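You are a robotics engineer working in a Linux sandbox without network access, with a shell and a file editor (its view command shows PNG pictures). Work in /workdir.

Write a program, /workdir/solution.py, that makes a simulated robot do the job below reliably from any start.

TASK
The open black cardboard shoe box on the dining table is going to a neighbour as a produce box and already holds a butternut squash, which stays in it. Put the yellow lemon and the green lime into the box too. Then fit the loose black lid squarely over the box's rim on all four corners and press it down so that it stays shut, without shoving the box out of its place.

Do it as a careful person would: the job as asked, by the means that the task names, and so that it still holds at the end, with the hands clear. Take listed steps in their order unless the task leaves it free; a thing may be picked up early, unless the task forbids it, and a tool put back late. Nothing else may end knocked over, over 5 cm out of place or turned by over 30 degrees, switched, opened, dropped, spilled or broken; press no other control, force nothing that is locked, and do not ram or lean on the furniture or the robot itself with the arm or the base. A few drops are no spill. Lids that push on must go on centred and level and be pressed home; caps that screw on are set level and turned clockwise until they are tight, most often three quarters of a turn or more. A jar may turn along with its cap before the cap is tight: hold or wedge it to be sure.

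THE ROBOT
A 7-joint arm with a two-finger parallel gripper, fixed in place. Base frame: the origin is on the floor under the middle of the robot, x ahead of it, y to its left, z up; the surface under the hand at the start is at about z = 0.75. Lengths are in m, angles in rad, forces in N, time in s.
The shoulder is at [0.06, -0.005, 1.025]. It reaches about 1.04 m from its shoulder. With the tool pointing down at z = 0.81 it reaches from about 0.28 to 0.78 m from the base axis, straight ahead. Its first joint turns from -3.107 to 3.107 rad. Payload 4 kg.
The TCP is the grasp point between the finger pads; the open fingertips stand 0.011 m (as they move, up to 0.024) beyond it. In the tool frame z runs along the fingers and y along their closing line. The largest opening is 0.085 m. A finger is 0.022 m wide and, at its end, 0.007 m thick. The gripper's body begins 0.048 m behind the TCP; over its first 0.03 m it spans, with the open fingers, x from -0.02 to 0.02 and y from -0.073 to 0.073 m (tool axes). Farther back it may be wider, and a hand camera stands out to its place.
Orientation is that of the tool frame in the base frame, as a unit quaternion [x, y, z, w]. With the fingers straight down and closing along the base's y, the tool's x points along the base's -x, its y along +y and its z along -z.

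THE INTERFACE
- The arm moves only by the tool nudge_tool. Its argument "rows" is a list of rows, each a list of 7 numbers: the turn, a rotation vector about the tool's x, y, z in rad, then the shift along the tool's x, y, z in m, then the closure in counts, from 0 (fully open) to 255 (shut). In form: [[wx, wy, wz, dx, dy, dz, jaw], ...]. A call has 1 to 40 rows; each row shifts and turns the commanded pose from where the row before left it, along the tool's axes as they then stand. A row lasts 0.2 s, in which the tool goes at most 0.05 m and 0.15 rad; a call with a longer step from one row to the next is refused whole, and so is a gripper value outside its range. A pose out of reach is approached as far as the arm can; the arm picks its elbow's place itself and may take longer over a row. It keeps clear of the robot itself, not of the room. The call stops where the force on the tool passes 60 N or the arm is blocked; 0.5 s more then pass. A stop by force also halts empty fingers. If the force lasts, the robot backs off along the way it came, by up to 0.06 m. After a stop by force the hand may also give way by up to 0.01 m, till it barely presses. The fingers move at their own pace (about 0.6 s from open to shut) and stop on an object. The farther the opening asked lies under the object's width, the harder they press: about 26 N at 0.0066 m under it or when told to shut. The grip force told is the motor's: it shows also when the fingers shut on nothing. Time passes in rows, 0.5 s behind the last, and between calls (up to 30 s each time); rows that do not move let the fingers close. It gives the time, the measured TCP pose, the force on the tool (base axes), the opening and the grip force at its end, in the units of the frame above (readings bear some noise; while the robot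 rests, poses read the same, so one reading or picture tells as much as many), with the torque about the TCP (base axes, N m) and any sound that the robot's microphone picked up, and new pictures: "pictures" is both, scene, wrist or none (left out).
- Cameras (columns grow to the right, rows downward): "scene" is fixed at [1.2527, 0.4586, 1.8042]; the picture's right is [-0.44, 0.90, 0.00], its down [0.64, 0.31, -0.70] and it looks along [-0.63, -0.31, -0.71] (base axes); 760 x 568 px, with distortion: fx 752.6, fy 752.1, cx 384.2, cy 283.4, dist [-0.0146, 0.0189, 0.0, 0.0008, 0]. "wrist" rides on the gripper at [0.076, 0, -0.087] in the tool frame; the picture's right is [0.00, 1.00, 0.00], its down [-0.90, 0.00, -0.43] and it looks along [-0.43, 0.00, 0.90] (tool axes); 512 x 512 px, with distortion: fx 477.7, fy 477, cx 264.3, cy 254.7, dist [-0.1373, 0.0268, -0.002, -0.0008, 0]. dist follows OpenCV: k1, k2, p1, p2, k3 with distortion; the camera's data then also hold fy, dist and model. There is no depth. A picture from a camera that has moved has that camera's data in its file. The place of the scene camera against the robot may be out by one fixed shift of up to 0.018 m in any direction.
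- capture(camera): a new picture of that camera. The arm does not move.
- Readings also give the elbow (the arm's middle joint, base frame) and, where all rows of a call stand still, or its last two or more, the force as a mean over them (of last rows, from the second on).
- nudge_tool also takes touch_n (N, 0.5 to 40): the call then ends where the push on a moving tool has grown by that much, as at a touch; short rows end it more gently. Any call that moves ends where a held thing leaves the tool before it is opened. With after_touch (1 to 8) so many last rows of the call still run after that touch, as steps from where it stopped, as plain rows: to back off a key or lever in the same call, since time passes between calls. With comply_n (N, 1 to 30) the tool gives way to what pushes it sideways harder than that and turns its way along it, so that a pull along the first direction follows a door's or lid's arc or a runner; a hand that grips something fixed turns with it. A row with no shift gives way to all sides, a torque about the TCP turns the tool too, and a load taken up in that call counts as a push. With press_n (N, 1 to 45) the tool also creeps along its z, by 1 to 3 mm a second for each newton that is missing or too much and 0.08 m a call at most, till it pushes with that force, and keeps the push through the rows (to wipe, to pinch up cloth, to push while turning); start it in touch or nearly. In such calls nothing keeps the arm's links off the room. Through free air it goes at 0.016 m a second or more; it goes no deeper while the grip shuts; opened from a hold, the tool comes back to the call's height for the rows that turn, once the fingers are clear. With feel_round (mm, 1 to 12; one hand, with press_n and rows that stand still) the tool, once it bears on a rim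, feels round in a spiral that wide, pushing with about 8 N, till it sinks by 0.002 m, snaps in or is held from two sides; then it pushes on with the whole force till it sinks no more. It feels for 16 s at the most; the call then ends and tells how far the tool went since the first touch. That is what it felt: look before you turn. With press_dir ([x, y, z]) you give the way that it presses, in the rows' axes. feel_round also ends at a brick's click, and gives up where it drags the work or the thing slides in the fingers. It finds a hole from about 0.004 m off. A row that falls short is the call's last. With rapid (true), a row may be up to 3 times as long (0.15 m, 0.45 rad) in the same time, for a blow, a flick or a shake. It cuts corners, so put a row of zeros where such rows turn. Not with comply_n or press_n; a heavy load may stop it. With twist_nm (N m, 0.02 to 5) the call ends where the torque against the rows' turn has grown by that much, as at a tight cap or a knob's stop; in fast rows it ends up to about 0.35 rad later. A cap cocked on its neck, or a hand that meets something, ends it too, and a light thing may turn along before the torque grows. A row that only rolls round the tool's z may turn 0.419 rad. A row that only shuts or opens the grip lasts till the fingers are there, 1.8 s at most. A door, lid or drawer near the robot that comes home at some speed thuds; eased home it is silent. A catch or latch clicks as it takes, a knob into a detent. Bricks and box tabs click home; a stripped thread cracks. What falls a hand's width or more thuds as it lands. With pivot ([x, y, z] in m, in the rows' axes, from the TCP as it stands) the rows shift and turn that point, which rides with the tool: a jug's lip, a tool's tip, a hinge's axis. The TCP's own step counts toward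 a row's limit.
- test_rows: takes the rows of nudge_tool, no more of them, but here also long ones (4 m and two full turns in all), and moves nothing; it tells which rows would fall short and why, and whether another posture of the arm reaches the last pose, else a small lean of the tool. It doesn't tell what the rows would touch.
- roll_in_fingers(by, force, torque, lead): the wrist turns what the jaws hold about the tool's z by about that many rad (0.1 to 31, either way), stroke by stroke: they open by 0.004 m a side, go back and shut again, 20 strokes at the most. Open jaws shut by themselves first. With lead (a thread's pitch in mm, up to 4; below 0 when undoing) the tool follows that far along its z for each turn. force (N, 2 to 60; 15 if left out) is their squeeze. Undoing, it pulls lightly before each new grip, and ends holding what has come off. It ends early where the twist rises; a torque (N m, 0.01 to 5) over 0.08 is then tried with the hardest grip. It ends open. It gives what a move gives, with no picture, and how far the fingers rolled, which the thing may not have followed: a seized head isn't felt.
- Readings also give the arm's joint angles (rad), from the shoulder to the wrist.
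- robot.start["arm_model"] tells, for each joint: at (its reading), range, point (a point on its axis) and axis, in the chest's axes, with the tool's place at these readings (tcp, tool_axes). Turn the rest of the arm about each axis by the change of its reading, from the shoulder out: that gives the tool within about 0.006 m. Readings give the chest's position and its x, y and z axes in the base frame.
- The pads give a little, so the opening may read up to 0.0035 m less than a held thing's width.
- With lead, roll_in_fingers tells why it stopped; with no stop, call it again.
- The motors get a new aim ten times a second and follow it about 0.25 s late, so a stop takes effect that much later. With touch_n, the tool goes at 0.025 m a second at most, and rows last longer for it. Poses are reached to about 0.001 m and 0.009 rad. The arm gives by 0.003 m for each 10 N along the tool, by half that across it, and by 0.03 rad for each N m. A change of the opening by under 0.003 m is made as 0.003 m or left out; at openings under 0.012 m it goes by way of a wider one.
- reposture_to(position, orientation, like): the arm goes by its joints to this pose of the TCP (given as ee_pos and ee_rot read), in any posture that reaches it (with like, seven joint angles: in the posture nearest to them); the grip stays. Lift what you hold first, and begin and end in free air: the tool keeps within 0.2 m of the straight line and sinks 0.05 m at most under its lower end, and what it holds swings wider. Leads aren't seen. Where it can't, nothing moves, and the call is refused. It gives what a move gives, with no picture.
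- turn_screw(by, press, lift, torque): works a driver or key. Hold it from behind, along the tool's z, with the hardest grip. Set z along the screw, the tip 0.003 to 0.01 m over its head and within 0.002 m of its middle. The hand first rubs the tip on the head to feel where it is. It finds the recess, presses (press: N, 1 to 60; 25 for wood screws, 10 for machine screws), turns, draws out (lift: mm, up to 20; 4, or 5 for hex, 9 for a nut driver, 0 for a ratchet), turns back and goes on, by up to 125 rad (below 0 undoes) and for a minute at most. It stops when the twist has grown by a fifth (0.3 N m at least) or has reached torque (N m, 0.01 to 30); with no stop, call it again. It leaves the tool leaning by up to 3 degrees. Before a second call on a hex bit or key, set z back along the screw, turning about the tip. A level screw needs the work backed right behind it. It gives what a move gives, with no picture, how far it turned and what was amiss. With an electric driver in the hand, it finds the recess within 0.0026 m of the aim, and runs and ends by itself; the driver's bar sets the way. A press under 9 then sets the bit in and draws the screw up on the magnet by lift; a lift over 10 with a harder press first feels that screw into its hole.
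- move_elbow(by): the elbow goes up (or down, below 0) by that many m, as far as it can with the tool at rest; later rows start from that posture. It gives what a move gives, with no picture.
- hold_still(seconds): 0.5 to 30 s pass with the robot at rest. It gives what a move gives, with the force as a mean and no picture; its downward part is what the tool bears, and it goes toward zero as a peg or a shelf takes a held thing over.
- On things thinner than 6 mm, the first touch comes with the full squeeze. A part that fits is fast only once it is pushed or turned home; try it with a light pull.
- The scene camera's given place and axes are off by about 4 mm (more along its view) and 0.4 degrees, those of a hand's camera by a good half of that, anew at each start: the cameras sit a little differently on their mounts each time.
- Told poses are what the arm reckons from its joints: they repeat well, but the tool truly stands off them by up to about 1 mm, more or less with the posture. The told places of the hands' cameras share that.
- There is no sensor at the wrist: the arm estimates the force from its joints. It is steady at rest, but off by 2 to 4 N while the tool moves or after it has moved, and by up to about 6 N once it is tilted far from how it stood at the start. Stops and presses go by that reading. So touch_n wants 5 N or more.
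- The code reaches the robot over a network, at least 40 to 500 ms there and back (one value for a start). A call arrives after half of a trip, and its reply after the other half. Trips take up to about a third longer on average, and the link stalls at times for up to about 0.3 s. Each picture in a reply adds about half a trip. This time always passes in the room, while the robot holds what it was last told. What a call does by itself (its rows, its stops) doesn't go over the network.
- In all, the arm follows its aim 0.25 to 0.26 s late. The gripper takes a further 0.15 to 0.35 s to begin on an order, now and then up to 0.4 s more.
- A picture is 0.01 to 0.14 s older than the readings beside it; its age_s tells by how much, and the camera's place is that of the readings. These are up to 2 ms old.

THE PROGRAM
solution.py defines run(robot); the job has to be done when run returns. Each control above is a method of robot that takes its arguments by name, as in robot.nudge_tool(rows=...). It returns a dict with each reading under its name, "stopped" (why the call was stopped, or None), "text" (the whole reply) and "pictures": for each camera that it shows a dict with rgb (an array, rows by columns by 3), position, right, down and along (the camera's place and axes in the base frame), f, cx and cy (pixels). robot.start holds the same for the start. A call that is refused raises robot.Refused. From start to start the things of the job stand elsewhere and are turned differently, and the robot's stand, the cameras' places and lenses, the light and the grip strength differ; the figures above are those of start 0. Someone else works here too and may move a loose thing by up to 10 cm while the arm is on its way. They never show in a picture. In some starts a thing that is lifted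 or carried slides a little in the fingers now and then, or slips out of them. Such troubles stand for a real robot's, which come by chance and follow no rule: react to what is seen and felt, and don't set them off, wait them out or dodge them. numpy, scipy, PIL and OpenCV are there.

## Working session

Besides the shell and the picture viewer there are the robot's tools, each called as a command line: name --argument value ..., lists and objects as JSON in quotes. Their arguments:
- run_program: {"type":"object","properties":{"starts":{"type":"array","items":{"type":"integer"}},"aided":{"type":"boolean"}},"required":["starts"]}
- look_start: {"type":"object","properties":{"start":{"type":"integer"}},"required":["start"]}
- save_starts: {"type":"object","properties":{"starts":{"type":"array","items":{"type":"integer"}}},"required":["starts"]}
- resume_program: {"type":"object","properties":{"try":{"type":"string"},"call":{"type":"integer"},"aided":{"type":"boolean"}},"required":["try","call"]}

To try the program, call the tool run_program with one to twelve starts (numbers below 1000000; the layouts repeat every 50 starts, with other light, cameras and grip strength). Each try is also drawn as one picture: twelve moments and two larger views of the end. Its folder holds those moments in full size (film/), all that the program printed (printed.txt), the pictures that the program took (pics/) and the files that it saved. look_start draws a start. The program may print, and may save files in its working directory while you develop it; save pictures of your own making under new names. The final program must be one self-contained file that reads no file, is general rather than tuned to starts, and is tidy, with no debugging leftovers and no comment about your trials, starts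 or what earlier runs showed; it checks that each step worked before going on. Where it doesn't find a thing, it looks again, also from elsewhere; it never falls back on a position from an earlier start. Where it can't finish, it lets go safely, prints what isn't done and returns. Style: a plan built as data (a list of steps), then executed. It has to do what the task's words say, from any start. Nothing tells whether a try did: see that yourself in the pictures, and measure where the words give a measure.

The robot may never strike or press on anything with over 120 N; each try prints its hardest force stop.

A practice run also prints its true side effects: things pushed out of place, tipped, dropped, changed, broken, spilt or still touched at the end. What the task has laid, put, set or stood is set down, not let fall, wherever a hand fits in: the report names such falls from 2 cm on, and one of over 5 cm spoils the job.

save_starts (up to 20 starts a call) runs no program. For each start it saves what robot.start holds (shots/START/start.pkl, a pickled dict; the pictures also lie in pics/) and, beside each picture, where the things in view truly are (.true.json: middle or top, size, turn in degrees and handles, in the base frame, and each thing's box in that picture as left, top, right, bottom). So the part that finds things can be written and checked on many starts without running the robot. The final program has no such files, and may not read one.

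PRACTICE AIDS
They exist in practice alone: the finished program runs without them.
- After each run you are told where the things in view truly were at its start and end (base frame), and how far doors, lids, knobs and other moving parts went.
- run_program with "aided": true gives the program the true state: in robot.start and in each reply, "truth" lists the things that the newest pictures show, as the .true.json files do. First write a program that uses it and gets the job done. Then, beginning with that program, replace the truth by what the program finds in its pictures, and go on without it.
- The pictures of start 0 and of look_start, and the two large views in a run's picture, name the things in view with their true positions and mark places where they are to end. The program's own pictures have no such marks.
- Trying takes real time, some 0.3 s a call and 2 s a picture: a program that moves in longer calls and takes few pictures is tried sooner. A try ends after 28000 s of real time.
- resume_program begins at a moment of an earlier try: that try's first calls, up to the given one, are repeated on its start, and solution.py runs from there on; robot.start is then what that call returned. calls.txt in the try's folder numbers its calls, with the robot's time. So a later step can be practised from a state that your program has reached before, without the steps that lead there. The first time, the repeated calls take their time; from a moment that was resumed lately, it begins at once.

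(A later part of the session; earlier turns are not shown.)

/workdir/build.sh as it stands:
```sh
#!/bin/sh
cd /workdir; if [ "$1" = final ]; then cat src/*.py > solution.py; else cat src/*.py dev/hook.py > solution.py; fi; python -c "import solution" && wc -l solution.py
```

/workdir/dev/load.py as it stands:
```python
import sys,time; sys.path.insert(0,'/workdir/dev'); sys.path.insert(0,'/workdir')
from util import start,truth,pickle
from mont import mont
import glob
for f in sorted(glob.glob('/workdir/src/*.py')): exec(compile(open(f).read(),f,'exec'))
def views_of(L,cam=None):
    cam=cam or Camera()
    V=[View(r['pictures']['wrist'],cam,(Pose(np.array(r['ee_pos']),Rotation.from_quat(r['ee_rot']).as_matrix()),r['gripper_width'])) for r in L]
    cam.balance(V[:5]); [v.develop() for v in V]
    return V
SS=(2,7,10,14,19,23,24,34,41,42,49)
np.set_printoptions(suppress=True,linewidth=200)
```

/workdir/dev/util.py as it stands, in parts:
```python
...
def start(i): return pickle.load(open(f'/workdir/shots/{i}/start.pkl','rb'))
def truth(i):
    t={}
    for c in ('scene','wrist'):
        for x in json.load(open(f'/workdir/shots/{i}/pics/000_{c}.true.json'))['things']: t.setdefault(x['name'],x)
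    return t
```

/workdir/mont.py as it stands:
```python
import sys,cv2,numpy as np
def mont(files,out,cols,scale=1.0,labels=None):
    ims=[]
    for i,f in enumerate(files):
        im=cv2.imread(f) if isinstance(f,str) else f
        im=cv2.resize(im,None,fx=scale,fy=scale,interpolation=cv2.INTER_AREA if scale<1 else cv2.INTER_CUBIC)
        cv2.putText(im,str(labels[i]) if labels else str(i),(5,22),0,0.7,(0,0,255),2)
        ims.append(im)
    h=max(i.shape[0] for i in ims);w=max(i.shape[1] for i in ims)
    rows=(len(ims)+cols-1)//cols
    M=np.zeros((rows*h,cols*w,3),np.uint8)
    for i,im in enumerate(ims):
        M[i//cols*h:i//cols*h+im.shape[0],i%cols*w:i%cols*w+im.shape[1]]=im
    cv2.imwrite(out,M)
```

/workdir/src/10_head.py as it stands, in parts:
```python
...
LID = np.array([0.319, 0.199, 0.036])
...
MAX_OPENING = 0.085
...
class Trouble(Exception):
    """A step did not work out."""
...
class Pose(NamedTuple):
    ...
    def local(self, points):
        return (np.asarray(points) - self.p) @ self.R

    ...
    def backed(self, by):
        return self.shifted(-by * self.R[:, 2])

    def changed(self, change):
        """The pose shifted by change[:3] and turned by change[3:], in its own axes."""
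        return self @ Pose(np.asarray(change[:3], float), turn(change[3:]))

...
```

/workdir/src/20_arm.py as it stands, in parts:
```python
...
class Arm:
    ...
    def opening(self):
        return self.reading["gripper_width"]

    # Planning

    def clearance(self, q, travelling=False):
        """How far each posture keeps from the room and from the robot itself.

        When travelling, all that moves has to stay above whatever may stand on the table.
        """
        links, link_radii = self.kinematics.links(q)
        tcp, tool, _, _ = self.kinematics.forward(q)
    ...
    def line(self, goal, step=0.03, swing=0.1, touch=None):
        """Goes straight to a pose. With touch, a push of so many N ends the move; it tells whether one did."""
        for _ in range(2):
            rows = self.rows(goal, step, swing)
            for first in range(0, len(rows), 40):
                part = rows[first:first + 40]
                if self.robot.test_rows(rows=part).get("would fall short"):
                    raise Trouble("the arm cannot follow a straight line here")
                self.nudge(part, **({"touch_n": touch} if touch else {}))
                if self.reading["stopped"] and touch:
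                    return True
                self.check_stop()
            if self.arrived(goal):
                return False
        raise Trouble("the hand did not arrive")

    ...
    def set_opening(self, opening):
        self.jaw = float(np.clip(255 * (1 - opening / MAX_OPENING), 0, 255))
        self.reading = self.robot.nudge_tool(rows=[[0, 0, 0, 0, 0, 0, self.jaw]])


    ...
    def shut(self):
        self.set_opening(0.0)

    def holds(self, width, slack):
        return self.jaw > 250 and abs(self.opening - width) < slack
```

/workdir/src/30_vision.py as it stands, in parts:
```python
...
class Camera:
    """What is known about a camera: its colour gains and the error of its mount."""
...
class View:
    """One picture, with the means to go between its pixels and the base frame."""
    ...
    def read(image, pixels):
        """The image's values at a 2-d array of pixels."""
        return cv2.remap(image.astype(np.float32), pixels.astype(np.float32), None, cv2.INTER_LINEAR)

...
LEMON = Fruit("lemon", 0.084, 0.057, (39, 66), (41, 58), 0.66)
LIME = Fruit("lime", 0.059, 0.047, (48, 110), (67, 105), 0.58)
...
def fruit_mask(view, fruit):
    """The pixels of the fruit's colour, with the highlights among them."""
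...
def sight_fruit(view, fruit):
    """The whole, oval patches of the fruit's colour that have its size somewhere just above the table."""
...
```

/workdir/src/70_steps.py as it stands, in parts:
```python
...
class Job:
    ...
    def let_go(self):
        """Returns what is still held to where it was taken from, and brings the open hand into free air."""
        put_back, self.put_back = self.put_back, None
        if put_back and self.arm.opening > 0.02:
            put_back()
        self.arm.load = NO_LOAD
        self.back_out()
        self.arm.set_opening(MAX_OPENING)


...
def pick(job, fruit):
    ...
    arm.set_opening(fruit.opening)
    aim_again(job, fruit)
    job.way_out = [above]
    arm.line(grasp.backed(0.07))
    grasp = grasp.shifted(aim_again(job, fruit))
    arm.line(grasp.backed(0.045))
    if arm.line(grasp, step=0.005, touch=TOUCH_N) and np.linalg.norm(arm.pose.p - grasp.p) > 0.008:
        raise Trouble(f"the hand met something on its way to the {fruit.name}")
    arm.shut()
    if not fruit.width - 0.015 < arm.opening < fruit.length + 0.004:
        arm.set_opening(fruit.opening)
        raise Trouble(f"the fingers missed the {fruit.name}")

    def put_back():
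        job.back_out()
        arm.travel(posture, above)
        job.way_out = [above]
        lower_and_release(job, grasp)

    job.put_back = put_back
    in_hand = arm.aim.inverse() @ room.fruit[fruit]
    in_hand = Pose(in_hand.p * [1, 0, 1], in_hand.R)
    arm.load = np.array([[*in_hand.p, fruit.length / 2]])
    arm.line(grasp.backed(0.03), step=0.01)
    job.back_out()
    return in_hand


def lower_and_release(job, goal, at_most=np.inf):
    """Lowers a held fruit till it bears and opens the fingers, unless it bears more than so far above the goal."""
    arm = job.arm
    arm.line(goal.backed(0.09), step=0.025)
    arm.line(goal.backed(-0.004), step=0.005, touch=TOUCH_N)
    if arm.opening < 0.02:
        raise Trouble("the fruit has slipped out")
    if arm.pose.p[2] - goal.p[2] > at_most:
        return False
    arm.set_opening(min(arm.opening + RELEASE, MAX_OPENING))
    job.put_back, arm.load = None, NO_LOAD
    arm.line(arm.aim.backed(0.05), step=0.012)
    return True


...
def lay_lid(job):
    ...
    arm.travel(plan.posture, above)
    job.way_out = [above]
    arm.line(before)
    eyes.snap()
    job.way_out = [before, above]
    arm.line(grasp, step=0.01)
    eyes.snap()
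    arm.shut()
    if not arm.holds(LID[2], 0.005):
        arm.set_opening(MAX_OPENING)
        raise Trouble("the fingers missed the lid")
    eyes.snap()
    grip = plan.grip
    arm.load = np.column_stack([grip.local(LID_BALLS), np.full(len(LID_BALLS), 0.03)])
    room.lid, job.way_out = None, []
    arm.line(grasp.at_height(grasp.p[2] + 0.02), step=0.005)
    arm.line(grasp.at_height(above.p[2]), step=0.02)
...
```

View /workdir/runs/013_start15/film.png

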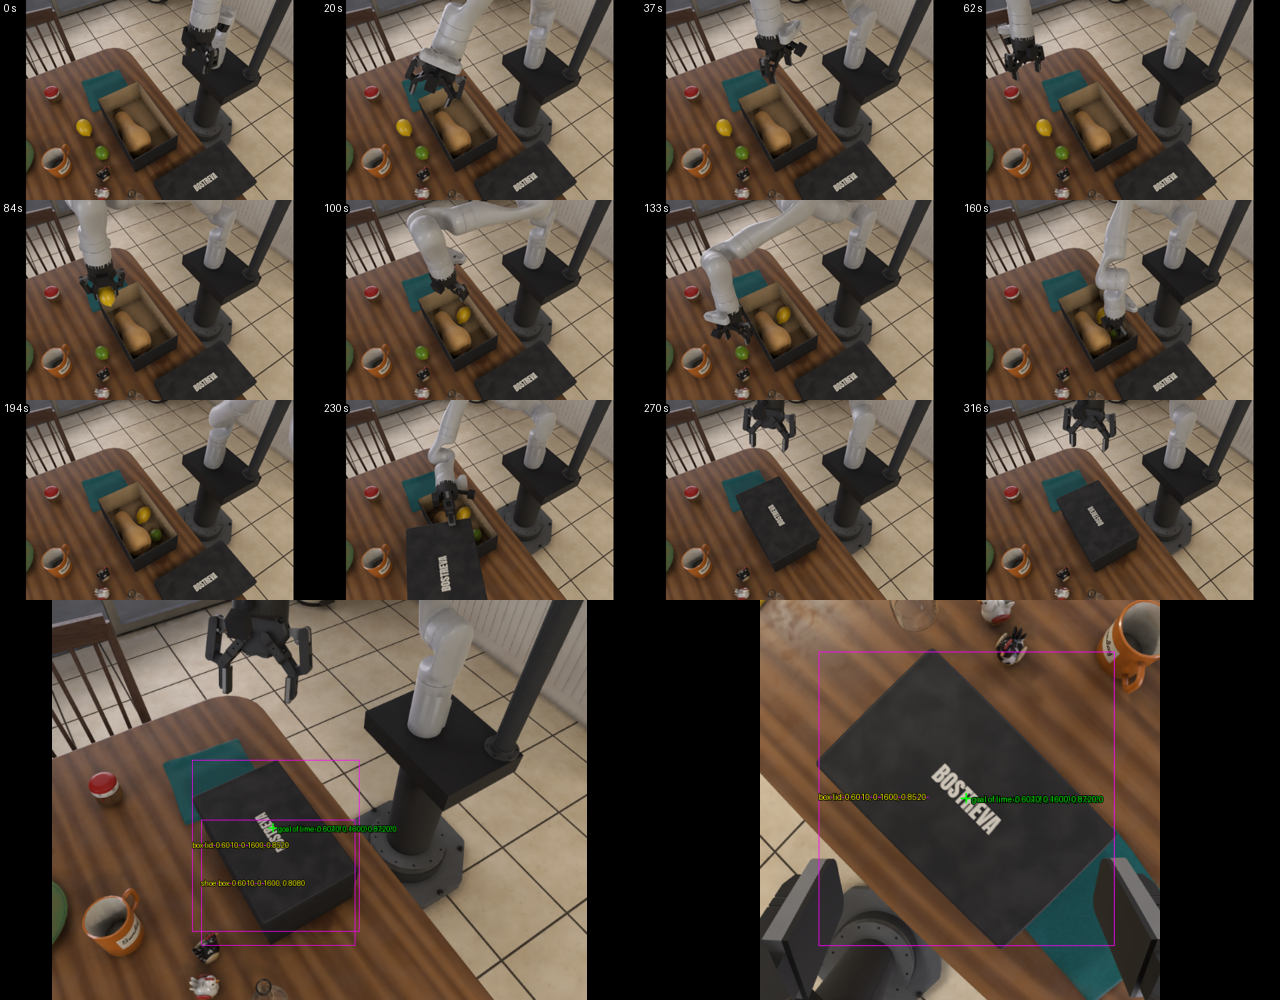

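```bash
cd /workdir; sed -n '72,92p' runs/013_start15/calls.txt | cut -c1-170; cat > solution.py <<'E'
def run(robot):
    print({k:robot.start[k] for k in ('gripper_width','grip_force','ee_pos')})
    r=robot.hold_still(seconds=1); print(r['gripper_width'],r['grip_force'])
E
```

```text
72 133.0 s test_rows
73 134.1 s nudge_tool
74 134.4 s test_rows
75 137.1 s nudge_tool
76 139.0 s nudge_tool
77 139.3 s test_rows
78 140.6 s nudge_tool
79 140.9 s test_rows
80 142.8 s nudge_tool
81 148.8 s reposture_to
82 151.1 s reposture_to
83 153.3 s reposture_to
84 153.6 s test_rows
85 155.4 s nudge_tool
86 155.6 s test_rows
87 160.3 s nudge_tool
88 161.6 s nudge_tool
89 161.9 s test_rows
90 163.7 s nudge_tool
91 163.9 s test_rows
92 165.7 s nudge_tool
```

resume_program --try "013_start15" --call 80

```text
start 15: the program ran to its end; ended at 145 s after 1 calls; force stops 0; side effects: lime broken; lime is still touched; picture: runs/014_start15/film.png
truly, at the start (base frame, m): lemon middle [0.79, 0.045, 0.778], turned -84.0 degrees; shoe box middle [0.6, 0.16, 0.808], turned -90.0 degrees; lime middle [0.772, 0.185, 0.773], turned -75.0 degrees; butternut squash middle [0.635, 0.158, 0.804], turned -90.0 degrees; box lid middle [0.5, 0.49, 0.768], turned 180.0 degrees
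truly, at the end (base frame, m): lemon middle [0.55, 0.121, 0.782], turned -147.0 degrees; shoe box middle [0.6, 0.16, 0.808], turned -90.0 degrees; lime middle [0.752, 0.13, 0.966], turned -76.0 degrees; butternut squash middle [0.635, 0.158, 0.804], turned -90.0 degrees; hen shaker middle [0.8, 0.27, 0.784], turned -80.0 degrees; mug middle [0.918, 0.139, 0.798], turned -140.0 degrees; hen shaker middle [0.83, 0.33, 0.784], turned -120.0 degrees; bud vase middle [0.75, 0.42, 0.825], turned 180.0 degrees; napkin middle [0.62, -0.121, 0.752], its own corners [[0.73, -0.029, 0.751], [0.723, -0.028, 0.752], [0.725, -0.036, 0.753], [0.727, -0.039, 0.754]], 26% lying open; dial middle [0.85, -0.2, 0.798], turned to 0.0 degrees (shut 0.0, open 355.0); kitchen timer middle [0.85, -0.2, 0.767], turned 150.0 degrees; side plate middle [1.1, 0.02, 0.759], turned 180.0 degrees
truly, parts that move: dial turns from 0 (shut) to 355 (open) degrees: 0 at the start, 0 to 0 on the way, 0 at the end
{'gripper_width': 0.0456, 'grip_force': 33.4, 'ee_pos': [0.7506, 0.1251, 0.9796]}
0.0456 33.5
```

```bash
cd /workdir; cat > solution.py <<'E'
def run(robot):
    for w in (0.062,0.0585,0.055,0.0518,0.0486,0.0454):
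        r=robot.nudge_tool(rows=[[0,0,0,0,0,0,255*(1-w/0.085)]]); print(w,r['gripper_width'],r['grip_force'],r['time_s'],r['stopped'])
    r=robot.nudge_tool(rows=[[0,0,0,0,0,-0.02,255*(1-w/0.085)]]*6); print(r['gripper_width'],r['grip_force'])
    r=robot.hold_still(seconds=15); print(r['gripper_width'],r['grip_force'])
E
```

```text
(no output)
```

resume_program --try "013_start15" --call 75

```text
start 15: the program ran to its end; ended at 164 s after 8 calls; force stops 0; side effects: lime is still touched; picture: runs/015_start15/film.png
truly, at the start (base frame, m): lemon middle [0.79, 0.045, 0.778], turned -84.0 degrees; shoe box middle [0.6, 0.16, 0.808], turned -90.0 degrees; lime middle [0.772, 0.185, 0.773], turned -75.0 degrees; butternut squash middle [0.635, 0.158, 0.804], turned -90.0 degrees; box lid middle [0.5, 0.49, 0.768], turned 180.0 degrees
truly, at the end (base frame, m): lemon middle [0.55, 0.121, 0.782], turned -147.0 degrees; shoe box middle [0.6, 0.16, 0.808], turned -90.0 degrees; lime middle [0.76, 0.153, 0.887], turned -76.0 degrees; butternut squash middle [0.635, 0.158, 0.804], turned -90.0 degrees; hen shaker middle [0.8, 0.27, 0.784], turned -80.0 degrees; mug middle [0.918, 0.139, 0.798], turned -140.0 degrees; hen shaker middle [0.83, 0.33, 0.784], turned -120.0 degrees; bud vase middle [0.75, 0.42, 0.825], turned 180.0 degrees; napkin middle [0.62, -0.121, 0.752], its own corners [[0.73, -0.029, 0.751], [0.723, -0.028, 0.752], [0.725, -0.036, 0.753], [0.727, -0.039, 0.754]], 26% lying open; dial middle [0.85, -0.2, 0.798], turned to 0.0 degrees (shut 0.0, open 355.0); kitchen timer middle [0.85, -0.2, 0.767], turned 150.0 degrees; side plate middle [1.1, 0.02, 0.759], turned 180.0 degrees; box lid middle [0.5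, 0.49, 0.768], turned 180.0 degrees
truly, parts that move: dial turns from 0 (shut) to 355 (open) degrees: 0 at the start, 0 to 0 on the way, 0 at the end
0.062 0.0624 0.0 138.5 None
0.0585 0.0584 0.0 140.0 None
0.055 0.0553 0.1 141.5 None
0.0518 0.0528 12.6 142.9 None
0.0486 0.052 10.9 144.3 None
0.0454 0.0512 18.9 145.7 None
0.0512 19.2
0.0512 19.2
```

```bash
cd /workdir; cat > dev/ed.py <<'E'
def sub(f,a,b,n=1):
    import glob
    f=glob.glob(f'/workdir/src/{f}*')[0]; s=open(f).read(); assert s.count(a)>=1,(f,a); assert n==0 or s.count(a)==n,(s.count(a),a); open(f,'w').write(s.replace(a,b))
def rep(f,start,end,new):
    import glob
    f=glob.glob(f'/workdir/src/{f}*')[0]; s=open(f).read(); i=s.index(start); j=s.index(end,i+1) if end else len(s); open(f,'w').write(s[:i]+new+s[j:])
E
cat > /tmp/e.py <<'E'
exec(open('/workdir/dev/ed.py').read())
sub('20','''if self.robot.test_rows(rows=part).get("would fall short"):''','''if "every row is in reach" not in self.robot.test_rows(rows=part)["text"]:''')
rep('20','    def holds(',None,'''    def squeeze(self, narrowest):
        """Closes the fingers in small steps till they hold something gently; tells whether they do."""
        while self.asked > narrowest:
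            if self.reading["grip_force"] > 16 or (self.holding and self.opening - self.asked > 0.0027):
                return True
            self.set_opening(self.asked - 0.0031)
        return False
''')
sub('20','''        return self.reading["gripper_width"]
''','''        return self.reading["gripper_width"]

    @property
    def asked(self):
        return MAX_OPENING * (1 - self.jaw / 255)

    @property
    def holding(self):
        return self.reading["grip_force"] > 3 and self.opening > 0.02
''')
sub('70','''    arm.shut()
    if not fruit.width - 0.015 < arm.opening < fruit.length + 0.004:
''','''    arm.set_opening(2 * np.linalg.norm(grasp.R[:, 1] @ room.fruit[fruit].R * fruit.radii) + 0.008)
    if not arm.squeeze(fruit.width - 0.02):
''')
sub('70','''    arm.line(grasp.backed(0.03), step=0.01)
''','''    arm.line(grasp.backed(0.015), step=0.005)
    if not arm.squeeze(fruit.width - 0.02):
        raise Trouble(f"the {fruit.name} did not come up with the fingers")
''')
sub('70','if put_back and self.arm.opening > 0.02:','if put_back and self.arm.holding:')
sub('70','    if arm.opening < 0.02:\n','    if not arm.holding:\n')
sub('70','if not arm.holds(LID[2], 0.005):','if abs(arm.opening - LID[2]) > 0.005:')
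E
python /tmp/e.py; ./build.sh
cat >> dev/load.py <<'E'
def run_log(name):
    d=pickle.load(open(glob.glob(f'/workdir/runs/{name}*/log.pkl')[0],'rb')); cam=Camera(); cam.gains=d['gains']; cam.error=d['error']; out=[]
    for r in d['log']:
        tool=Pose(np.array(r['ee_pos']),Rotation.from_quat(r['ee_rot']).as_matrix())
        for k,p in r['pictures'].items():
            v=View(p,cam,(tool,r['gripper_width'])) if k=='wrist' else View(p,Camera()); v.n=r['n']; v.tool=tool; v.kind=k; t=r['truth'] or []; v.truth={x['name']:x for x in (t['things'] if isinstance(t,dict) else t)}; out.append(v)
    return out
bgr=lambda v:np.ascontiguousarray((v.raw*255).astype(np.uint8)[...,::-1])
E
cat > dev/show.py <<'E'
exec(open('dev/load.py').read())
V=run_log(sys.argv[1]); a,b=int(sys.argv[2]),int(sys.argv[3]); V=[v for v in V if a<=v.n<=b]
mont([bgr(v) for v in V],'v/a.png',min(len(V),int(sys.argv[4]) if len(sys.argv)>4 else 4),float(sys.argv[5]) if len(sys.argv)>5 else 0.7,[v.n for v in V])
E
python dev/show.py 013 105 140 5 0.7
```

```text
1587 solution.py
```

View /workdir/v/a.png

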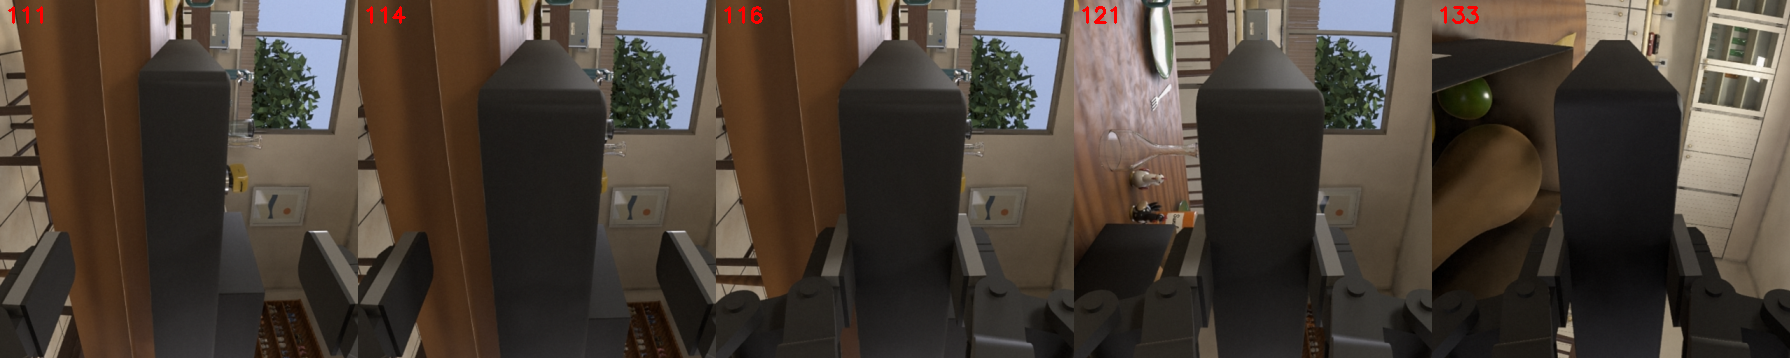

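run_program --starts '[34,41,2,24,10,23]' --aided true

```text
start 34: the program ran to its end; ended at 372 s after 236 calls; force stops 0; side effects: none; picture: runs/016_start34/film.png
truly, at the start (base frame, m): lemon middle [0.781, -0.281, 0.778], turned -75.0 degrees; shoe box middle [0.45, -0.09, 0.808], turned -90.0 degrees; lime middle [0.766, 0.018, 0.773], turned -83.0 degrees; box lid middle [0.35, 0.24, 0.768], turned 180.0 degrees
truly, at the end (base frame, m): shoe box middle [0.45, -0.088, 0.808], turned -90.0 degrees; box lid middle [0.45, -0.088, 0.852], turned 90.0 degrees
truly, parts that move: dial turns from 0 (shut) to 355 (open) degrees: 0 at the start, 0 to 0 on the way, 0 at the end
put the lemon into the box: the lemon is no longer under the hand
put the lemon into the box: the lemon is no longer under the hand
The lemon and the lime are in the box, and its lid is shut.

start 41: the program ran to its end; ended at 339 s after 196 calls; force stops 0; side effects: none; picture: runs/016_start41/film.png
truly, at the start (base frame, m): lemon middle [0.828, -0.042, 0.778], turned -87.0 degrees; shoe box middle [0.55, 0.11, 0.808], turned -90.0 degrees; lime middle [0.9, 0.208, 0.773], turned -119.0 degrees
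truly, at the end (base frame, m): shoe box middle [0.551, 0.109, 0.808], turned -90.0 degrees; box lid middle [0.551, 0.109, 0.852], turned -90.0 degrees
truly, parts that move: dial turns from 0 (shut) to 355 (open) degrees: 0 at the start, 0 to 0 on the way, 0 at the end
The lemon and the lime are in the box, and its lid is shut.

start 2: the program ran to its end; ended at 428 s after 225 calls; force stops 0; side effects: none; picture: runs/016_start2/film.png
truly, at the start (base frame, m): lemon middle [0.718, 0.089, 0.778], turned 41.0 degrees; shoe box middle [0.55, 0.16, 0.808], turned -90.0 degrees; lime middle [0.824, 0.016, 0.773], turned 16.0 degrees; butternut squash middle [0.585, 0.158, 0.804], turned -90.0 degrees
truly, at the end (base frame, m): shoe box middle [0.551, 0.16, 0.808], turned -90.0 degrees; box lid middle [0.551, 0.16, 0.852], turned -90.0 degrees
truly, parts that move: dial turns from 0 (shut) to 355 (open) degrees: 0 at the start, 0 to 0 on the way, 0 at the end
put the lime into the box: the arm was stopped (stopped in row 3: the held thing left the tool; the commanded pose is now the measured one)
The lemon and the lime are in the box, and its lid is shut.

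start 24: the program ran to its end; ended at 441 s after 259 calls; force stops 0; side effects: lime was dropped, not set down; lime was let fall 20 cm into its place; picture: runs/016_start24/film.png
truly, at the start (base frame, m): lemon middle [0.919, -0.119, 0.778], turned -98.0 degrees; shoe box middle [0.6, 0.06, 0.808], turned -90.0 degrees; lime middle [0.789, 0.07, 0.773], turned -148.0 degrees
truly, at the end (base frame, m): lemon middle [0.55, -0.014, 0.778], turned -26.0 degrees; shoe box middle [0.6, 0.06, 0.808], turned -90.0 degrees; lime middle [0.745, 0.08, 0.773], turned -151.0 degrees; butternut squash middle [0.635, 0.058, 0.804], turned -90.0 degrees; hen shaker middle [0.8, 0.17, 0.784], turned -80.0 degrees; mug middle [0.918, 0.039, 0.798], turned -140.0 degrees; hen shaker middle [0.83, 0.23, 0.784], turned -120.0 degrees; bud vase middle [0.75, 0.32, 0.825], turned 180.0 degrees; napkin middle [0.62, -0.221, 0.752], its own corners [[0.73, -0.129, 0.751], [0.723, -0.128, 0.752], [0.725, -0.136, 0.753], [0.727, -0.139, 0.754]], 26% lying open; dial middle [0.85, -0.3, 0.798], turned to 0.0 degrees (shut 0.0, open 355.0); kitchen timer middle [0.85, -0.3, 0.767], turned 150.0 degrees; box lid middle [0.5, 0.39, 0.768], turned 180.0 degrees
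truly, parts that move: dial turns from 0 (shut) to 355 (open) degrees: 0 at the start, 0 to 0 on the way, 0 at the end
put the lemon into the box: the arm finds no clear way
put the lemon into the box: the arm was stopped (stopped in row 1: the held thing left the tool; the commanded pose is now the measured one)
put the lime into the box: the arm was stopped (stopped in row 1: the held thing left the tool; the commanded pose is now the measured one)
put the lime into the box: the lime is no longer under the hand
put the lime into the box: the lime is no longer under the hand
put the lime into the box: the lime is no longer under the hand
put the lime into the box: the lime is no longer under the hand
put the lime into the box: the lime is no longer under the hand
Not done: put the lime into the box; lay the lid on the box; fit the lid over all four corners; press the lid shut

start 10: the program ran to its end; ended at 355 s after 213 calls; force stops 0; side effects: none; picture: runs/016_start10/film.png
truly, at the start (base frame, m): lemon middle [0.831, -0.064, 0.778], turned 2.0 degrees; shoe box middle [0.5, 0.11, 0.808], turned -90.0 degrees; lime middle [0.648, 0.074, 0.773], turned -177.0 degrees; napkin middle [0.52, -0.171, 0.752], its own corners [[0.63, -0.079, 0.751], [0.623, -0.078, 0.752], [0.625, -0.086, 0.753], [0.627, -0.089, 0.754]], 26% lying open
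truly, at the end (base frame, m): lemon middle [0.454, 0.033, 0.78], turned 4.0 degrees; shoe box middle [0.5, 0.11, 0.808], turned -90.0 degrees; lime middle [0.648, 0.074, 0.773], turned -177.0 degrees; butternut squash middle [0.535, 0.108, 0.804], turned -90.0 degrees; hen shaker middle [0.7, 0.22, 0.784], turned -80.0 degrees; mug middle [0.818, 0.089, 0.798], turned -140.0 degrees; hen shaker middle [0.73, 0.28, 0.784], turned -120.0 degrees; napkin middle [0.52, -0.171, 0.752], its own corners [[0.63, -0.079, 0.751], [0.623, -0.078, 0.752], [0.625, -0.086, 0.753], [0.627, -0.089, 0.754]], 26% lying open; bud vase middle [0.65, 0.37, 0.825], turned 180.0 degrees; dial middle [0.75, -0.25, 0.798], turned to 0.0 degrees (shut 0.0, open 355.0); kitchen timer middle [0.75, -0.25, 0.767], turned 150.0 degrees; side plate middle [1.001, -0.03, 0.759], turned 180.0 degrees
truly, parts that move: dial turns from 0 (shut) to 355 (open) degrees: 0 at the start, 0 to 0 on the way, 0 at the end
put the lemon into the box: the arm was stopped (stopped in row 1: the held thing left the tool; the commanded pose is now the measured one)
put the lime into the box: the lime is no longer under the hand
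put the lime into the box: the lime is no longer under the hand
put the lime into the box: the lime is no longer under the hand
put the lime into the box: the lime is no longer under the hand
put the lime into the box: the lime is no longer under the hand
put the lime into the box: the lime is no longer under the hand
Not done: put the lime into the box; lay the lid on the box; fit the lid over all four corners; press the lid shut

start 23: the program ran to its end; ended at 395 s after 266 calls; force stops 0; side effects: none; picture: runs/016_start23/film.png
truly, at the start (base frame, m): lemon middle [0.717, -0.197, 0.778], turned 14.0 degrees; shoe box middle [0.45, 0.01, 0.808], turned -90.0 degrees; lime middle [0.808, 0.131, 0.773], turned 63.0 degrees; butternut squash middle [0.485, 0.008, 0.804], turned -90.0 degrees
truly, at the end (base frame, m): shoe box middle [0.453, 0.008, 0.808], turned -90.0 degrees; box lid middle [0.453, 0.007, 0.853], turned -90.0 degrees
truly, parts that move: dial turns from 0 (shut) to 355 (open) degrees: 0 at the start, 0 to 0 on the way, 0 at the end
put the lemon into the box: the arm was stopped (stopped in row 2: the held thing left the tool; the commanded pose is now the measured one)
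Not done: press the lid shut
```

```bash
cd /workdir; cat > nt.sh <<'E'
#!/bin/sh
sed -e 's/stopped in row [0-9]*: the force on the tool changed.*got/TOUCH/; s/; the commanded pose is now the measured one//; s/array(//g; s/ up \[0. 0.\]//g; s/np.float64//g' /workdir/runs/$1/notes.txt | grep -v 'test every' | cut -c1-${2:-170}
E
chmod +x nt.sh; ./nt.sh 016_start24 | head -70
```

```text
3    T lemon [0.919, -0.119, 0.778] -98.0 0
3    T shoe box [0.6, 0.06, 0.808] -90.0 0
3    T lime [0.789, 0.07, 0.773] -148.0 0
10    T butternut squash [0.635, 0.058, 0.804] -90.0 0
10    T box lid [0.5, 0.39, 0.768] 180.0 0
19 == find the box, the squash and the lid True 41
27 look_closely ('lemon', '[ 0.9169 -0.1226  0.7785] yaw 79.0')
27 plan_grasp ([ 0.911, -0.121,  0.79 ]), [ 0.48, -0.09, -0.87]), [-0.86,  0.16, -0.49]))
31 aim_again [ 2.  -1.4  0. ]
34 aim_again [-0.4 -0.6  0. ]
48 plan_set_down ([ 0.558, -0.016,  0.796]), [-0.01, -0.01, -1.  ]), 'w', 0.0538)
50 reposture_to REFUSED it found no way there; nothing moved
51 reposture_to REFUSED it found no way there; nothing moved
52 reposture_to REFUSED it found no way there; nothing moved
53 reposture_to REFUSED it found no way there; nothing moved
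67    T lemon [0.921, -0.12, 0.778] -99.0 0
71 look_closely ('lemon', '[ 0.9194 -0.1233  0.7785] yaw 79.3')
71 plan_grasp ([ 0.913, -0.122,  0.791]), [ 0.49, -0.06, -0.87]), [-0.85,  0.16, -0.5 ]))
75 aim_again [ 1.3 -1.4  0. ]
78 aim_again [-0.9 -0.6  0. ]
89 nudge_tool 148 [ 0.91  -0.123  0.793] w 0.055 F [-0.5, 2.6, -0.2] stopped in row 1: the held thing left the tool []
92 nudge_tool 152 [ 0.804 -0.108  0.981] w 0.0851 F [-0.8, 1.0, 0.0] None ['heard: thud']
95    T lemon [0.843, -0.111, 0.774] -99.0 130
100 look_closely ('lemon', '[ 0.8425 -0.1135  0.7785] yaw 89.6')
100 plan_grasp ([ 0.84 , -0.114,  0.785]), [ 0.28,  0.  , -0.96]), [0.96, 0.01, 0.28]))
104 aim_again [-0.6  1.3  0. ]
107 aim_again [-0.   1.5  0. ]
116 nudge_tool 191 [ 0.841 -0.112  0.785] w 0.0563 F [-1.3, 3.0, -0.3] stopped in row 1: the held thing left the tool []
121 plan_set_down ([ 0.557, -0.008,  0.788]), [-0.12, -0.04, -0.99]), 'w', 0.0525)
127 nudge_tool 210 [ 0.556 -0.008  0.792] w 0.0525 F [-1.2, 0.4, 0.3] TOUCH []
135    T lemon [0.55, -0.014, 0.778] -26.0 129
137 look_closely ('lemon', '[ 0.5583 -0.0159  0.7785] yaw 148.7')
137 == put the lemon into the box True 222
143 look_closely ('lime', '[0.7893 0.0687 0.7735] yaw -147.1')
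143 plan_grasp ([0.788, 0.068, 0.779]), [ 0.15,  0.09, -0.99]), [ 0.58, -0.81,  0.01]))
147 aim_again [0.3 0.8 0. ]
150 aim_again [-0.3 -0.   0. ]
160 nudge_tool 255 [0.788 0.068 0.783] w 0.0467 F [-0.6, 2.1, -1.6] stopped in row 1: the held thing left the tool []
163 nudge_tool 259 [0.758 0.05  0.98 ] w 0.0851 F [-0.5, 1.0, -0.7] None ['heard: thud']
165    T lime [0.745, 0.08, 0.773] -151.0 65
170 look_closely ('lime', '[0.7463 0.0795 0.7735] yaw -161.2')
170 plan_grasp ([0.746, 0.079, 0.781]), [ 0.06,  0.08, -0.99]), [-0.15,  0.99,  0.07]))
176 aim_again [-1.  -0.1  0. ]
191 look_closely ('lime', '[0.7453 0.0796 0.7735] yaw 18.3')
191 plan_grasp ([0.745, 0.079, 0.782]), [ 0.07,  0.06, -1.  ]), [-0.18,  0.98,  0.05]))
196 aim_again [ 0.1 -0.   0. ]
210 look_closely ('lime', '[0.7453 0.0795 0.7735] yaw 18.1')
210 plan_grasp ([0.745, 0.079, 0.785]), [ 0.06,  0.04, -1.  ]), [-0.14,  0.99,  0.03]))
215 aim_again [-0. -0.  0.]
229 look_closely ('lime', '[0.7454 0.0797 0.7735] yaw 18.0')
229 plan_grasp ([0.745, 0.079, 0.784]), [ 0.07,  0.08, -0.99]), [-0.16,  0.99,  0.07]))
234 aim_again [ 0.1 -0.1  0. ]
248 look_closely ('lime', '[0.7454 0.0796 0.7735] yaw 18.1')
248 plan_grasp ([0.745, 0.079, 0.786]), [ 0.08,  0.06, -1.  ]), [-0.16,  0.99,  0.05]))
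253 aim_again [ 0.2 -0.1  0. ]
259 == put the lime into the box False 441
```

```bash
cd /workdir; ./nt.sh 016_start23 | tail -n +6; ./nt.sh 016_start2 | grep -B8 -A8 'left the'
```

```text
20 == find the box, the squash and the lid True 38
28 look_closely ('lemon', '[ 0.7202 -0.1984  0.7785] yaw -166.2')
28 plan_grasp ([ 0.72 , -0.198,  0.781]), [ 0.09,  0.02, -1.  ]), [-0.24,  0.97,  0.  ]))
33 aim_again [-0.5  0.6  0. ]
36 aim_again [-0.9 -0.5  0. ]
46 nudge_tool 80 [ 0.719 -0.199  0.789] w 0.0579 F [-2.1, -2.0, -0.5] stopped in row 2: the held thing left the tool []
49 nudge_tool 83 [ 0.702 -0.203  0.98 ] w 0.0848 F [-1.8, -2.4, -0.3] None ['heard: thud']
52    T lemon [0.87, -0.35, 0.778] 40.0 25
57 look_closely ('lemon', '[ 0.8701 -0.3503  0.7785] yaw 35.4')
57 plan_grasp ([ 0.864, -0.349,  0.788]), [ 0.54, -0.12, -0.83]), [ 0.28, -0.9 ,  0.32]))
61 aim_again [0.5 1.1 0. ]
64 aim_again [-0.2  0.1  0. ]
78 plan_set_down ([ 0.405, -0.049,  0.798]), [-0.14, -0.11, -0.98]), 'w', 0.0552)
84 nudge_tool 134 [ 0.405 -0.049  0.801] w 0.0544 F [-0.9, -1.1, -1.9] TOUCH []
94    T lemon [0.391, -0.061, 0.784] 53.0 41
96 look_closely ('lemon', '[ 0.395  -0.0573  0.7785] yaw -130.1')
96 == put the lemon into the box True 151
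111 look_closely ('lime', '[0.8089 0.1307 0.7735] yaw 59.7')
111 plan_grasp ([0.807, 0.13 , 0.782]), [ 0.19,  0.09, -0.98]), [ 0.72, -0.69,  0.08]))
115 aim_again [ 0.4 -0.2  0. ]
118 aim_again [-0.2 -0.1  0. ]
131 plan_set_down ([0.398, 0.039, 0.785]), [-0.01, -0.06, -1.  ]), 'w', 0.0464)
138 nudge_tool 217 [0.398 0.039 0.787] w 0.0456 F [0.5, -0.9, -2.6] TOUCH []
146    T lime [0.403, 0.038, 0.777] -167.0 0
148 look_closely ('lime', '[0.4035 0.0367 0.7735] yaw -169.6')
148 == put the lime into the box True 229
154 plan_lid ((29.0), -1, [ 0.98, -0.17,  0.  ]), '[0.3507 0.3396 0.786 ] yaw -0.2', '[0.4503 0.0089 0.866 ] yaw 90.0')
172    T box lid [0.351, 0.338, 0.999] 180.0 0
184    T box lid [0.461, 0.021, 0.94] -90.0 8
205    T lemon [0.391, -0.061, 0.784] 54.0 39
205    T box lid [0.449, 0.013, 0.867] -90.0 6
205 see_lid_on_box ('[0.4497 0.0141 0.8863] yaw 89.7 up [-0.3  6.4]', [35., 33., -1., -2.]))
205 == lay the lid on the box True 308
221    T box lid [0.45, 0.009, 0.853] -90.0 0
221 see_lid_on_box ('[0.4501 0.0077 0.8728] yaw 89.7 up [-0.6 -0. ]', [4., 2., 4., 2.]))
221 == fit the lid over all four corners True 328
227 nudge_tool 337 [0.45  0.007 0.894] w 0.0 F [-0.4, -1.9, 0.2] TOUCH ['heard: snap']
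228 nudge_tool 340 [0.451 0.007 0.894] w 0.0 F [-5.3, 0.8, 35.7] None []
229 nudge_tool 344 [0.451 0.007 0.893] w 0.0 F [-6.2, 1.4, 44.6] None []
236    T lemon [0.391, -0.057, 0.784] 58.0 35
236 see_lid_on_box ('[0.4509 0.0071 0.8723] yaw 89.7 up [-0.6  0. ]', [3., 1., 3., 1.]))
242 nudge_tool 360 [0.452 0.007 0.894] w 0.0 F [1.4, -2.3, -0.5] TOUCH []
243 nudge_tool 363 [0.452 0.006 0.894] w 0.0 F [-3.2, 0.2, 34.6] None []
244 nudge_tool 367 [0.452 0.006 0.893] w 0.0 F [-6.3, -0.1, 45.9] None []
251    T shoe box [0.452, 0.008, 0.808] -90.0 0
251    T lime [0.405, 0.036, 0.777] -167.0 0
251    T box lid [0.452, 0.008, 0.853] -90.0 0
251    T butternut squash [0.487, 0.007, 0.804] -90.0 0
251 see_lid_on_box ('[0.4523 0.0072 0.8724] yaw 89.7 up [-0.7  0. ]', [4., 1., 4., 1.]))
257 nudge_tool 382 [0.452 0.007 0.894] w 0.0 F [1.3, -1.5, 0.8] TOUCH []
258 nudge_tool 386 [0.453 0.007 0.894] w 0.0 F [-3.9, 1.0, 36.3] None []
259 nudge_tool 389 [0.454 0.006 0.894] w 0.0 F [-4.6, 1.4, 44.8] None []
266    T lemon [0.394, -0.058, 0.784] 58.0 34
266    T butternut squash [0.489, 0.006, 0.804] -90.0 0
266 see_lid_on_box ('[0.4534 0.0062 0.8725] yaw 89.7 up [-0.6 -0.1]', [3., 1., 4., 2.]))
266 == press the lid shut False 395
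57 nudge_tool 124 [0.503 0.117 0.785] w 0.0556 F [0.3, -1.2, -0.3] TOUCH []
65    T lemon [0.505, 0.121, 0.782] -149.0 0
67 look_closely ('lemon', '[0.503  0.1233 0.7785] yaw 24.0')
67 == put the lemon into the box True 140
74 look_closely ('lime', '[0.8245 0.0163 0.7735] yaw 17.2')
74 plan_grasp ([0.823, 0.016, 0.78 ]), [ 0.21,  0.07, -0.98]), [ 0.32, -0.95, -0.  ]))
77 aim_again [-0.1  0.1  0. ]
80 aim_again [0.1 0.6 0. ]
90 nudge_tool 180 [0.82  0.015 0.795] w 0.0556 F [-0.5, -0.2, -0.3] stopped in row 3: the held thing left the tool []
95    T lime [0.821, 0.016, 0.773] 17.0 0
99 look_closely ('lime', '[0.8211 0.0164 0.7735] yaw -161.1')
99 plan_grasp ([0.82 , 0.016, 0.78 ]), [ 0.21,  0.04, -0.98]), [ 0.2 , -0.98,  0.  ]))
102 aim_again [0.5 0.2 0. ]
105 aim_again [0.2 0.7 0. ]
119 plan_set_down ([0.495, 0.218, 0.783]), [-0.,  0., -1.]), 'w', 0.0451)
126 nudge_tool 249 [0.496 0.219 0.785] w 0.0451 F [0.8, 0.2, -1.1] TOUCH []
134    T lime [0.5, 0.22, 0.777] -169.0 0
```

```bash
cd /workdir; cat > dev/t3.py <<'E'
exec(open('dev/load.py').read())
ims=[];lab=[]
for run,ns,F in (('016_start24',(176,179),LIME),('016_start10',None,LIME),('016_start34',None,LEMON)):
    V=run_log(run)
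    c=[v for v in V if v.tool.p[2]<0.99 and abs(v.tool.R[2,2])>0.7 and not sight_fruit(v,F) and F.name in v.truth and np.linalg.norm(v.tool.local(v.truth[F.name]['centre'])[:2])<0.02][:2]
    for v in c:
        im=bgr(v); cv2.drawContours(im,cv2.findContours(fruit_mask(v,F),cv2.RETR_EXTERNAL,cv2.CHAIN_APPROX_NONE)[0],-1,(255,0,0),1); ims.append(im); lab.append(f'{run[4:]} {v.n}')
mont(ims,'v/a.png',3,0.8,lab)
E
python dev/t3.py; sed -n '46,56p' runs/016_start24/calls.txt
```

```text
46 86.4 s nudge_tool
47 86.6 s test_rows
48 88.9 s nudge_tool
49 94.6 s reposture_to
50 98.9 s reposture_to
51 99.1 s test_rows
52 101.2 s nudge_tool
53 101.3 s test_rows
54 105.8 s nudge_tool
55 107.1 s nudge_tool
56 107.3 s test_rows
```

View /workdir/v/a.png

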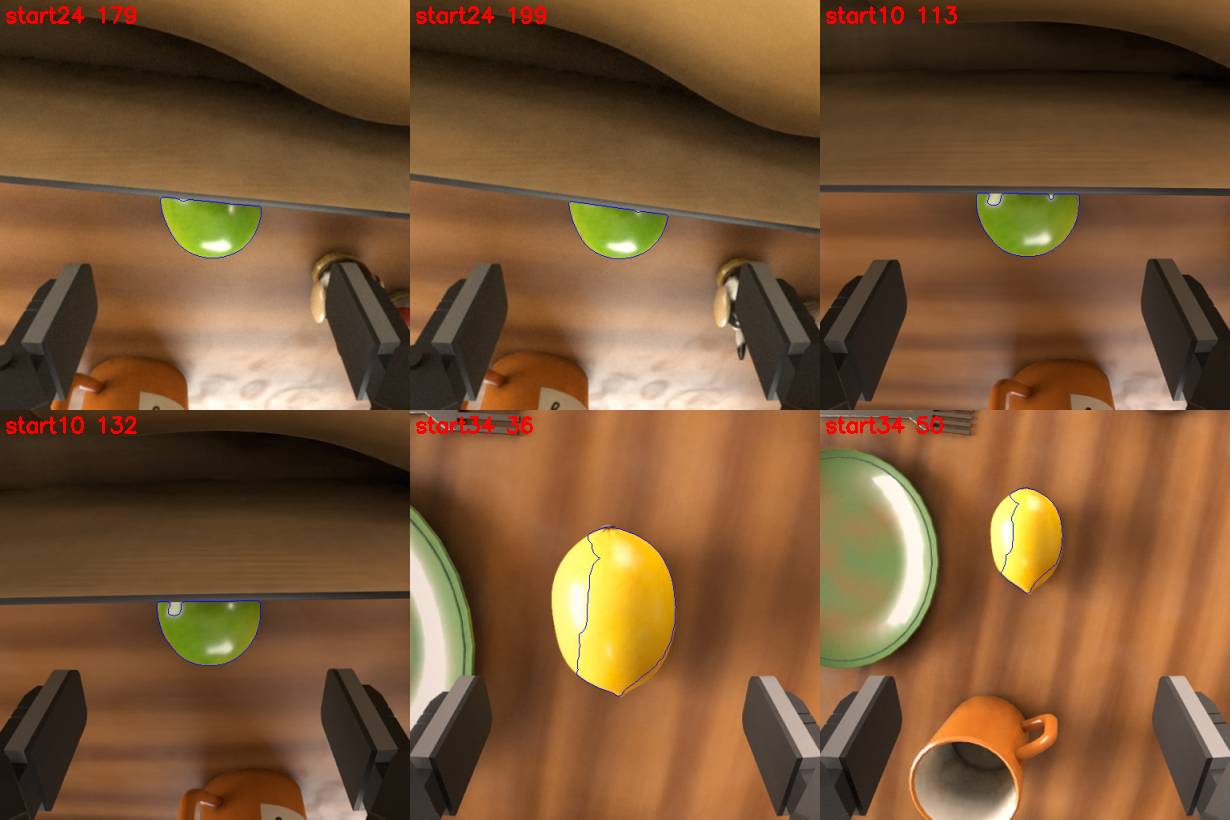

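```bash
cd /workdir; sed -n '33,48p' runs/016_start23/calls.txt | tr '\n' ';'; cat > solution.py <<'E'
import numpy as np
def run(robot):
    for w in np.arange(0.066,0.046,-0.0031):
        r=robot.nudge_tool(rows=[[0,0,0,0,0,0,255*(1-w/0.085)]]); a=(r['gripper_width'],r['grip_force'])
        r=robot.hold_still(seconds=1); print(round(w,4),a,r['gripper_width'],r['grip_force'],r['contact_force'])
    r=robot.nudge_tool(rows=[[0,0,0,0,0,-0.005,255*(1-w/0.085)]]*6); print(r['gripper_width'],r['grip_force'],r['stopped'])
E
```

```text
33 67.1 s capture;34 67.2 s test_rows;35 68.8 s nudge_tool;36 68.9 s capture;37 69.0 s test_rows;38 70.5 s nudge_tool;39 70.6 s test_rows;40 73.2 s nudge_tool;41 75.1 s nudge_tool;42 76.3 s nudge_tool;43 77.6 s nudge_tool;44 78.8 s nudge_tool;45 78.9 s test_rows;46 79.6 s nudge_tool;47 79.7 s test_rows;48 81.6 s nudge_tool;
```

resume_program --try "016_start23" --call 40

```text
start 23: the program ran to its end; ended at 97 s after 15 calls; force stops 0; side effects: lemon is still touched; picture: runs/017_start23/film.png
truly, at the start (base frame, m): lemon middle [0.717, -0.197, 0.778], turned 14.0 degrees; shoe box middle [0.45, 0.01, 0.808], turned -90.0 degrees; lime middle [0.808, 0.131, 0.773], turned 63.0 degrees; butternut squash middle [0.485, 0.008, 0.804], turned -90.0 degrees
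truly, at the end (base frame, m): lemon middle [0.714, -0.2, 0.808], turned 14.0 degrees; shoe box middle [0.45, 0.01, 0.808], turned -90.0 degrees; lime middle [0.808, 0.131, 0.773], turned 63.0 degrees; dial middle [0.7, -0.35, 0.798], turned to 0.0 degrees (shut 0.0, open 355.0); kitchen timer middle [0.7, -0.35, 0.767], turned 150.0 degrees; mug middle [0.768, -0.011, 0.798], turned -140.0 degrees; side plate middle [0.95, -0.13, 0.759], turned 180.0 degrees; napkin middle [0.47, -0.271, 0.752], its own corners [[0.58, -0.179, 0.751], [0.573, -0.178, 0.752], [0.575, -0.186, 0.753], [0.577, -0.189, 0.754]], 26% lying open; hen shaker middle [0.65, 0.12, 0.784], turned -80.0 degrees; butternut squash middle [0.485, 0.008, 0.804], turned -90.0 degrees; hen shaker middle [0.68, 0.18, 0.784], turned -120.0 degrees
truly, parts that move: dial turns from 0 (shut) to 355 (open) degrees: 0 at the start, 0 to 0 on the way, 0 at the end
0.066 (0.0659, 0.1) 0.0664 0.2 [-0.8, -1.8, -0.9]
0.0629 (0.0632, 0.0) 0.0632 0.0 [-0.7, -1.8, -0.9]
0.0598 (0.06, 0.0) 0.0605 0.0 [-0.5, -1.8, -0.7]
0.0567 (0.0576, 0.9) 0.0576 0.7 [-0.2, -1.8, -0.2]
0.0536 (0.0547, 2.8) 0.0547 2.3 [0.0, -1.5, -0.8]
0.0505 (0.0536, 10.7) 0.0536 10.9 [0.0, -1.5, -0.4]
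0.0474 (0.0525, 24.3) 0.0525 24.0 [-0.3, -1.6, 2.2]
0.0525 24.3 None
```

```bash
cd /workdir; cat > solution.py <<'E'
import numpy as np
def run(robot):
    for w in (0.062,0.0585,0.055,0.0518,0.0486,0.0454,0.0423):
        r=robot.nudge_tool(rows=[[0,0,0,0,0,0,255*(1-w/0.085)]]*5); print(w,r['gripper_width'],r['grip_force'],r['time_s'],end=' | ')
    r=robot.nudge_tool(rows=[[0,0,0,0,0,-0.02,255*(1-w/0.085)]]*6); print(r['gripper_width'],r['grip_force'])
    r=robot.hold_still(seconds=15); print(r['gripper_width'],r['grip_force'])
E
```

```text
(no output)
```

resume_program --try "013_start15" --call 75

```text
start 15: the program ran to its end; ended at 169 s after 9 calls; force stops 0; side effects: lime is still touched; picture: runs/018_start15/film.png
truly, at the start (base frame, m): lemon middle [0.79, 0.045, 0.778], turned -84.0 degrees; shoe box middle [0.6, 0.16, 0.808], turned -90.0 degrees; lime middle [0.772, 0.185, 0.773], turned -75.0 degrees; butternut squash middle [0.635, 0.158, 0.804], turned -90.0 degrees; box lid middle [0.5, 0.49, 0.768], turned 180.0 degrees
truly, at the end (base frame, m): lemon middle [0.55, 0.121, 0.782], turned -147.0 degrees; shoe box middle [0.6, 0.16, 0.808], turned -90.0 degrees; lime middle [0.76, 0.152, 0.887], turned -76.0 degrees; butternut squash middle [0.635, 0.158, 0.804], turned -90.0 degrees; hen shaker middle [0.8, 0.27, 0.784], turned -80.0 degrees; mug middle [0.918, 0.139, 0.798], turned -140.0 degrees; hen shaker middle [0.83, 0.33, 0.784], turned -120.0 degrees; bud vase middle [0.75, 0.42, 0.825], turned 180.0 degrees; napkin middle [0.62, -0.121, 0.752], its own corners [[0.73, -0.029, 0.751], [0.723, -0.028, 0.752], [0.725, -0.036, 0.753], [0.727, -0.039, 0.754]], 26% lying open; dial middle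 [0.85, -0.2, 0.798], turned to 0.0 degrees (shut 0.0, open 355.0); kitchen timer middle [0.85, -0.2, 0.767], turned 150.0 degrees; side plate middle [1.1, 0.02, 0.759], turned 180.0 degrees; box lid middle [0.5, 0.49, 0.768], turned 180.0 degrees
truly, parts that move: dial turns from 0 (shut) to 355 (open) degrees: 0 at the start, 0 to 0 on the way, 0 at the end
0.062 0.0624 0.0 139.3 | 0.0585 0.0584 0.0 141.1 | 0.055 0.0553 0.1 142.8 | 0.0518 0.0536 3.1 144.6 | 0.0486 0.0524 9.7 146.7 | 0.0454 0.0516 18.8 148.9 | 0.0423 0.0501 26.0 151.1 | 0.0501 25.5
0.0501 25.5
```

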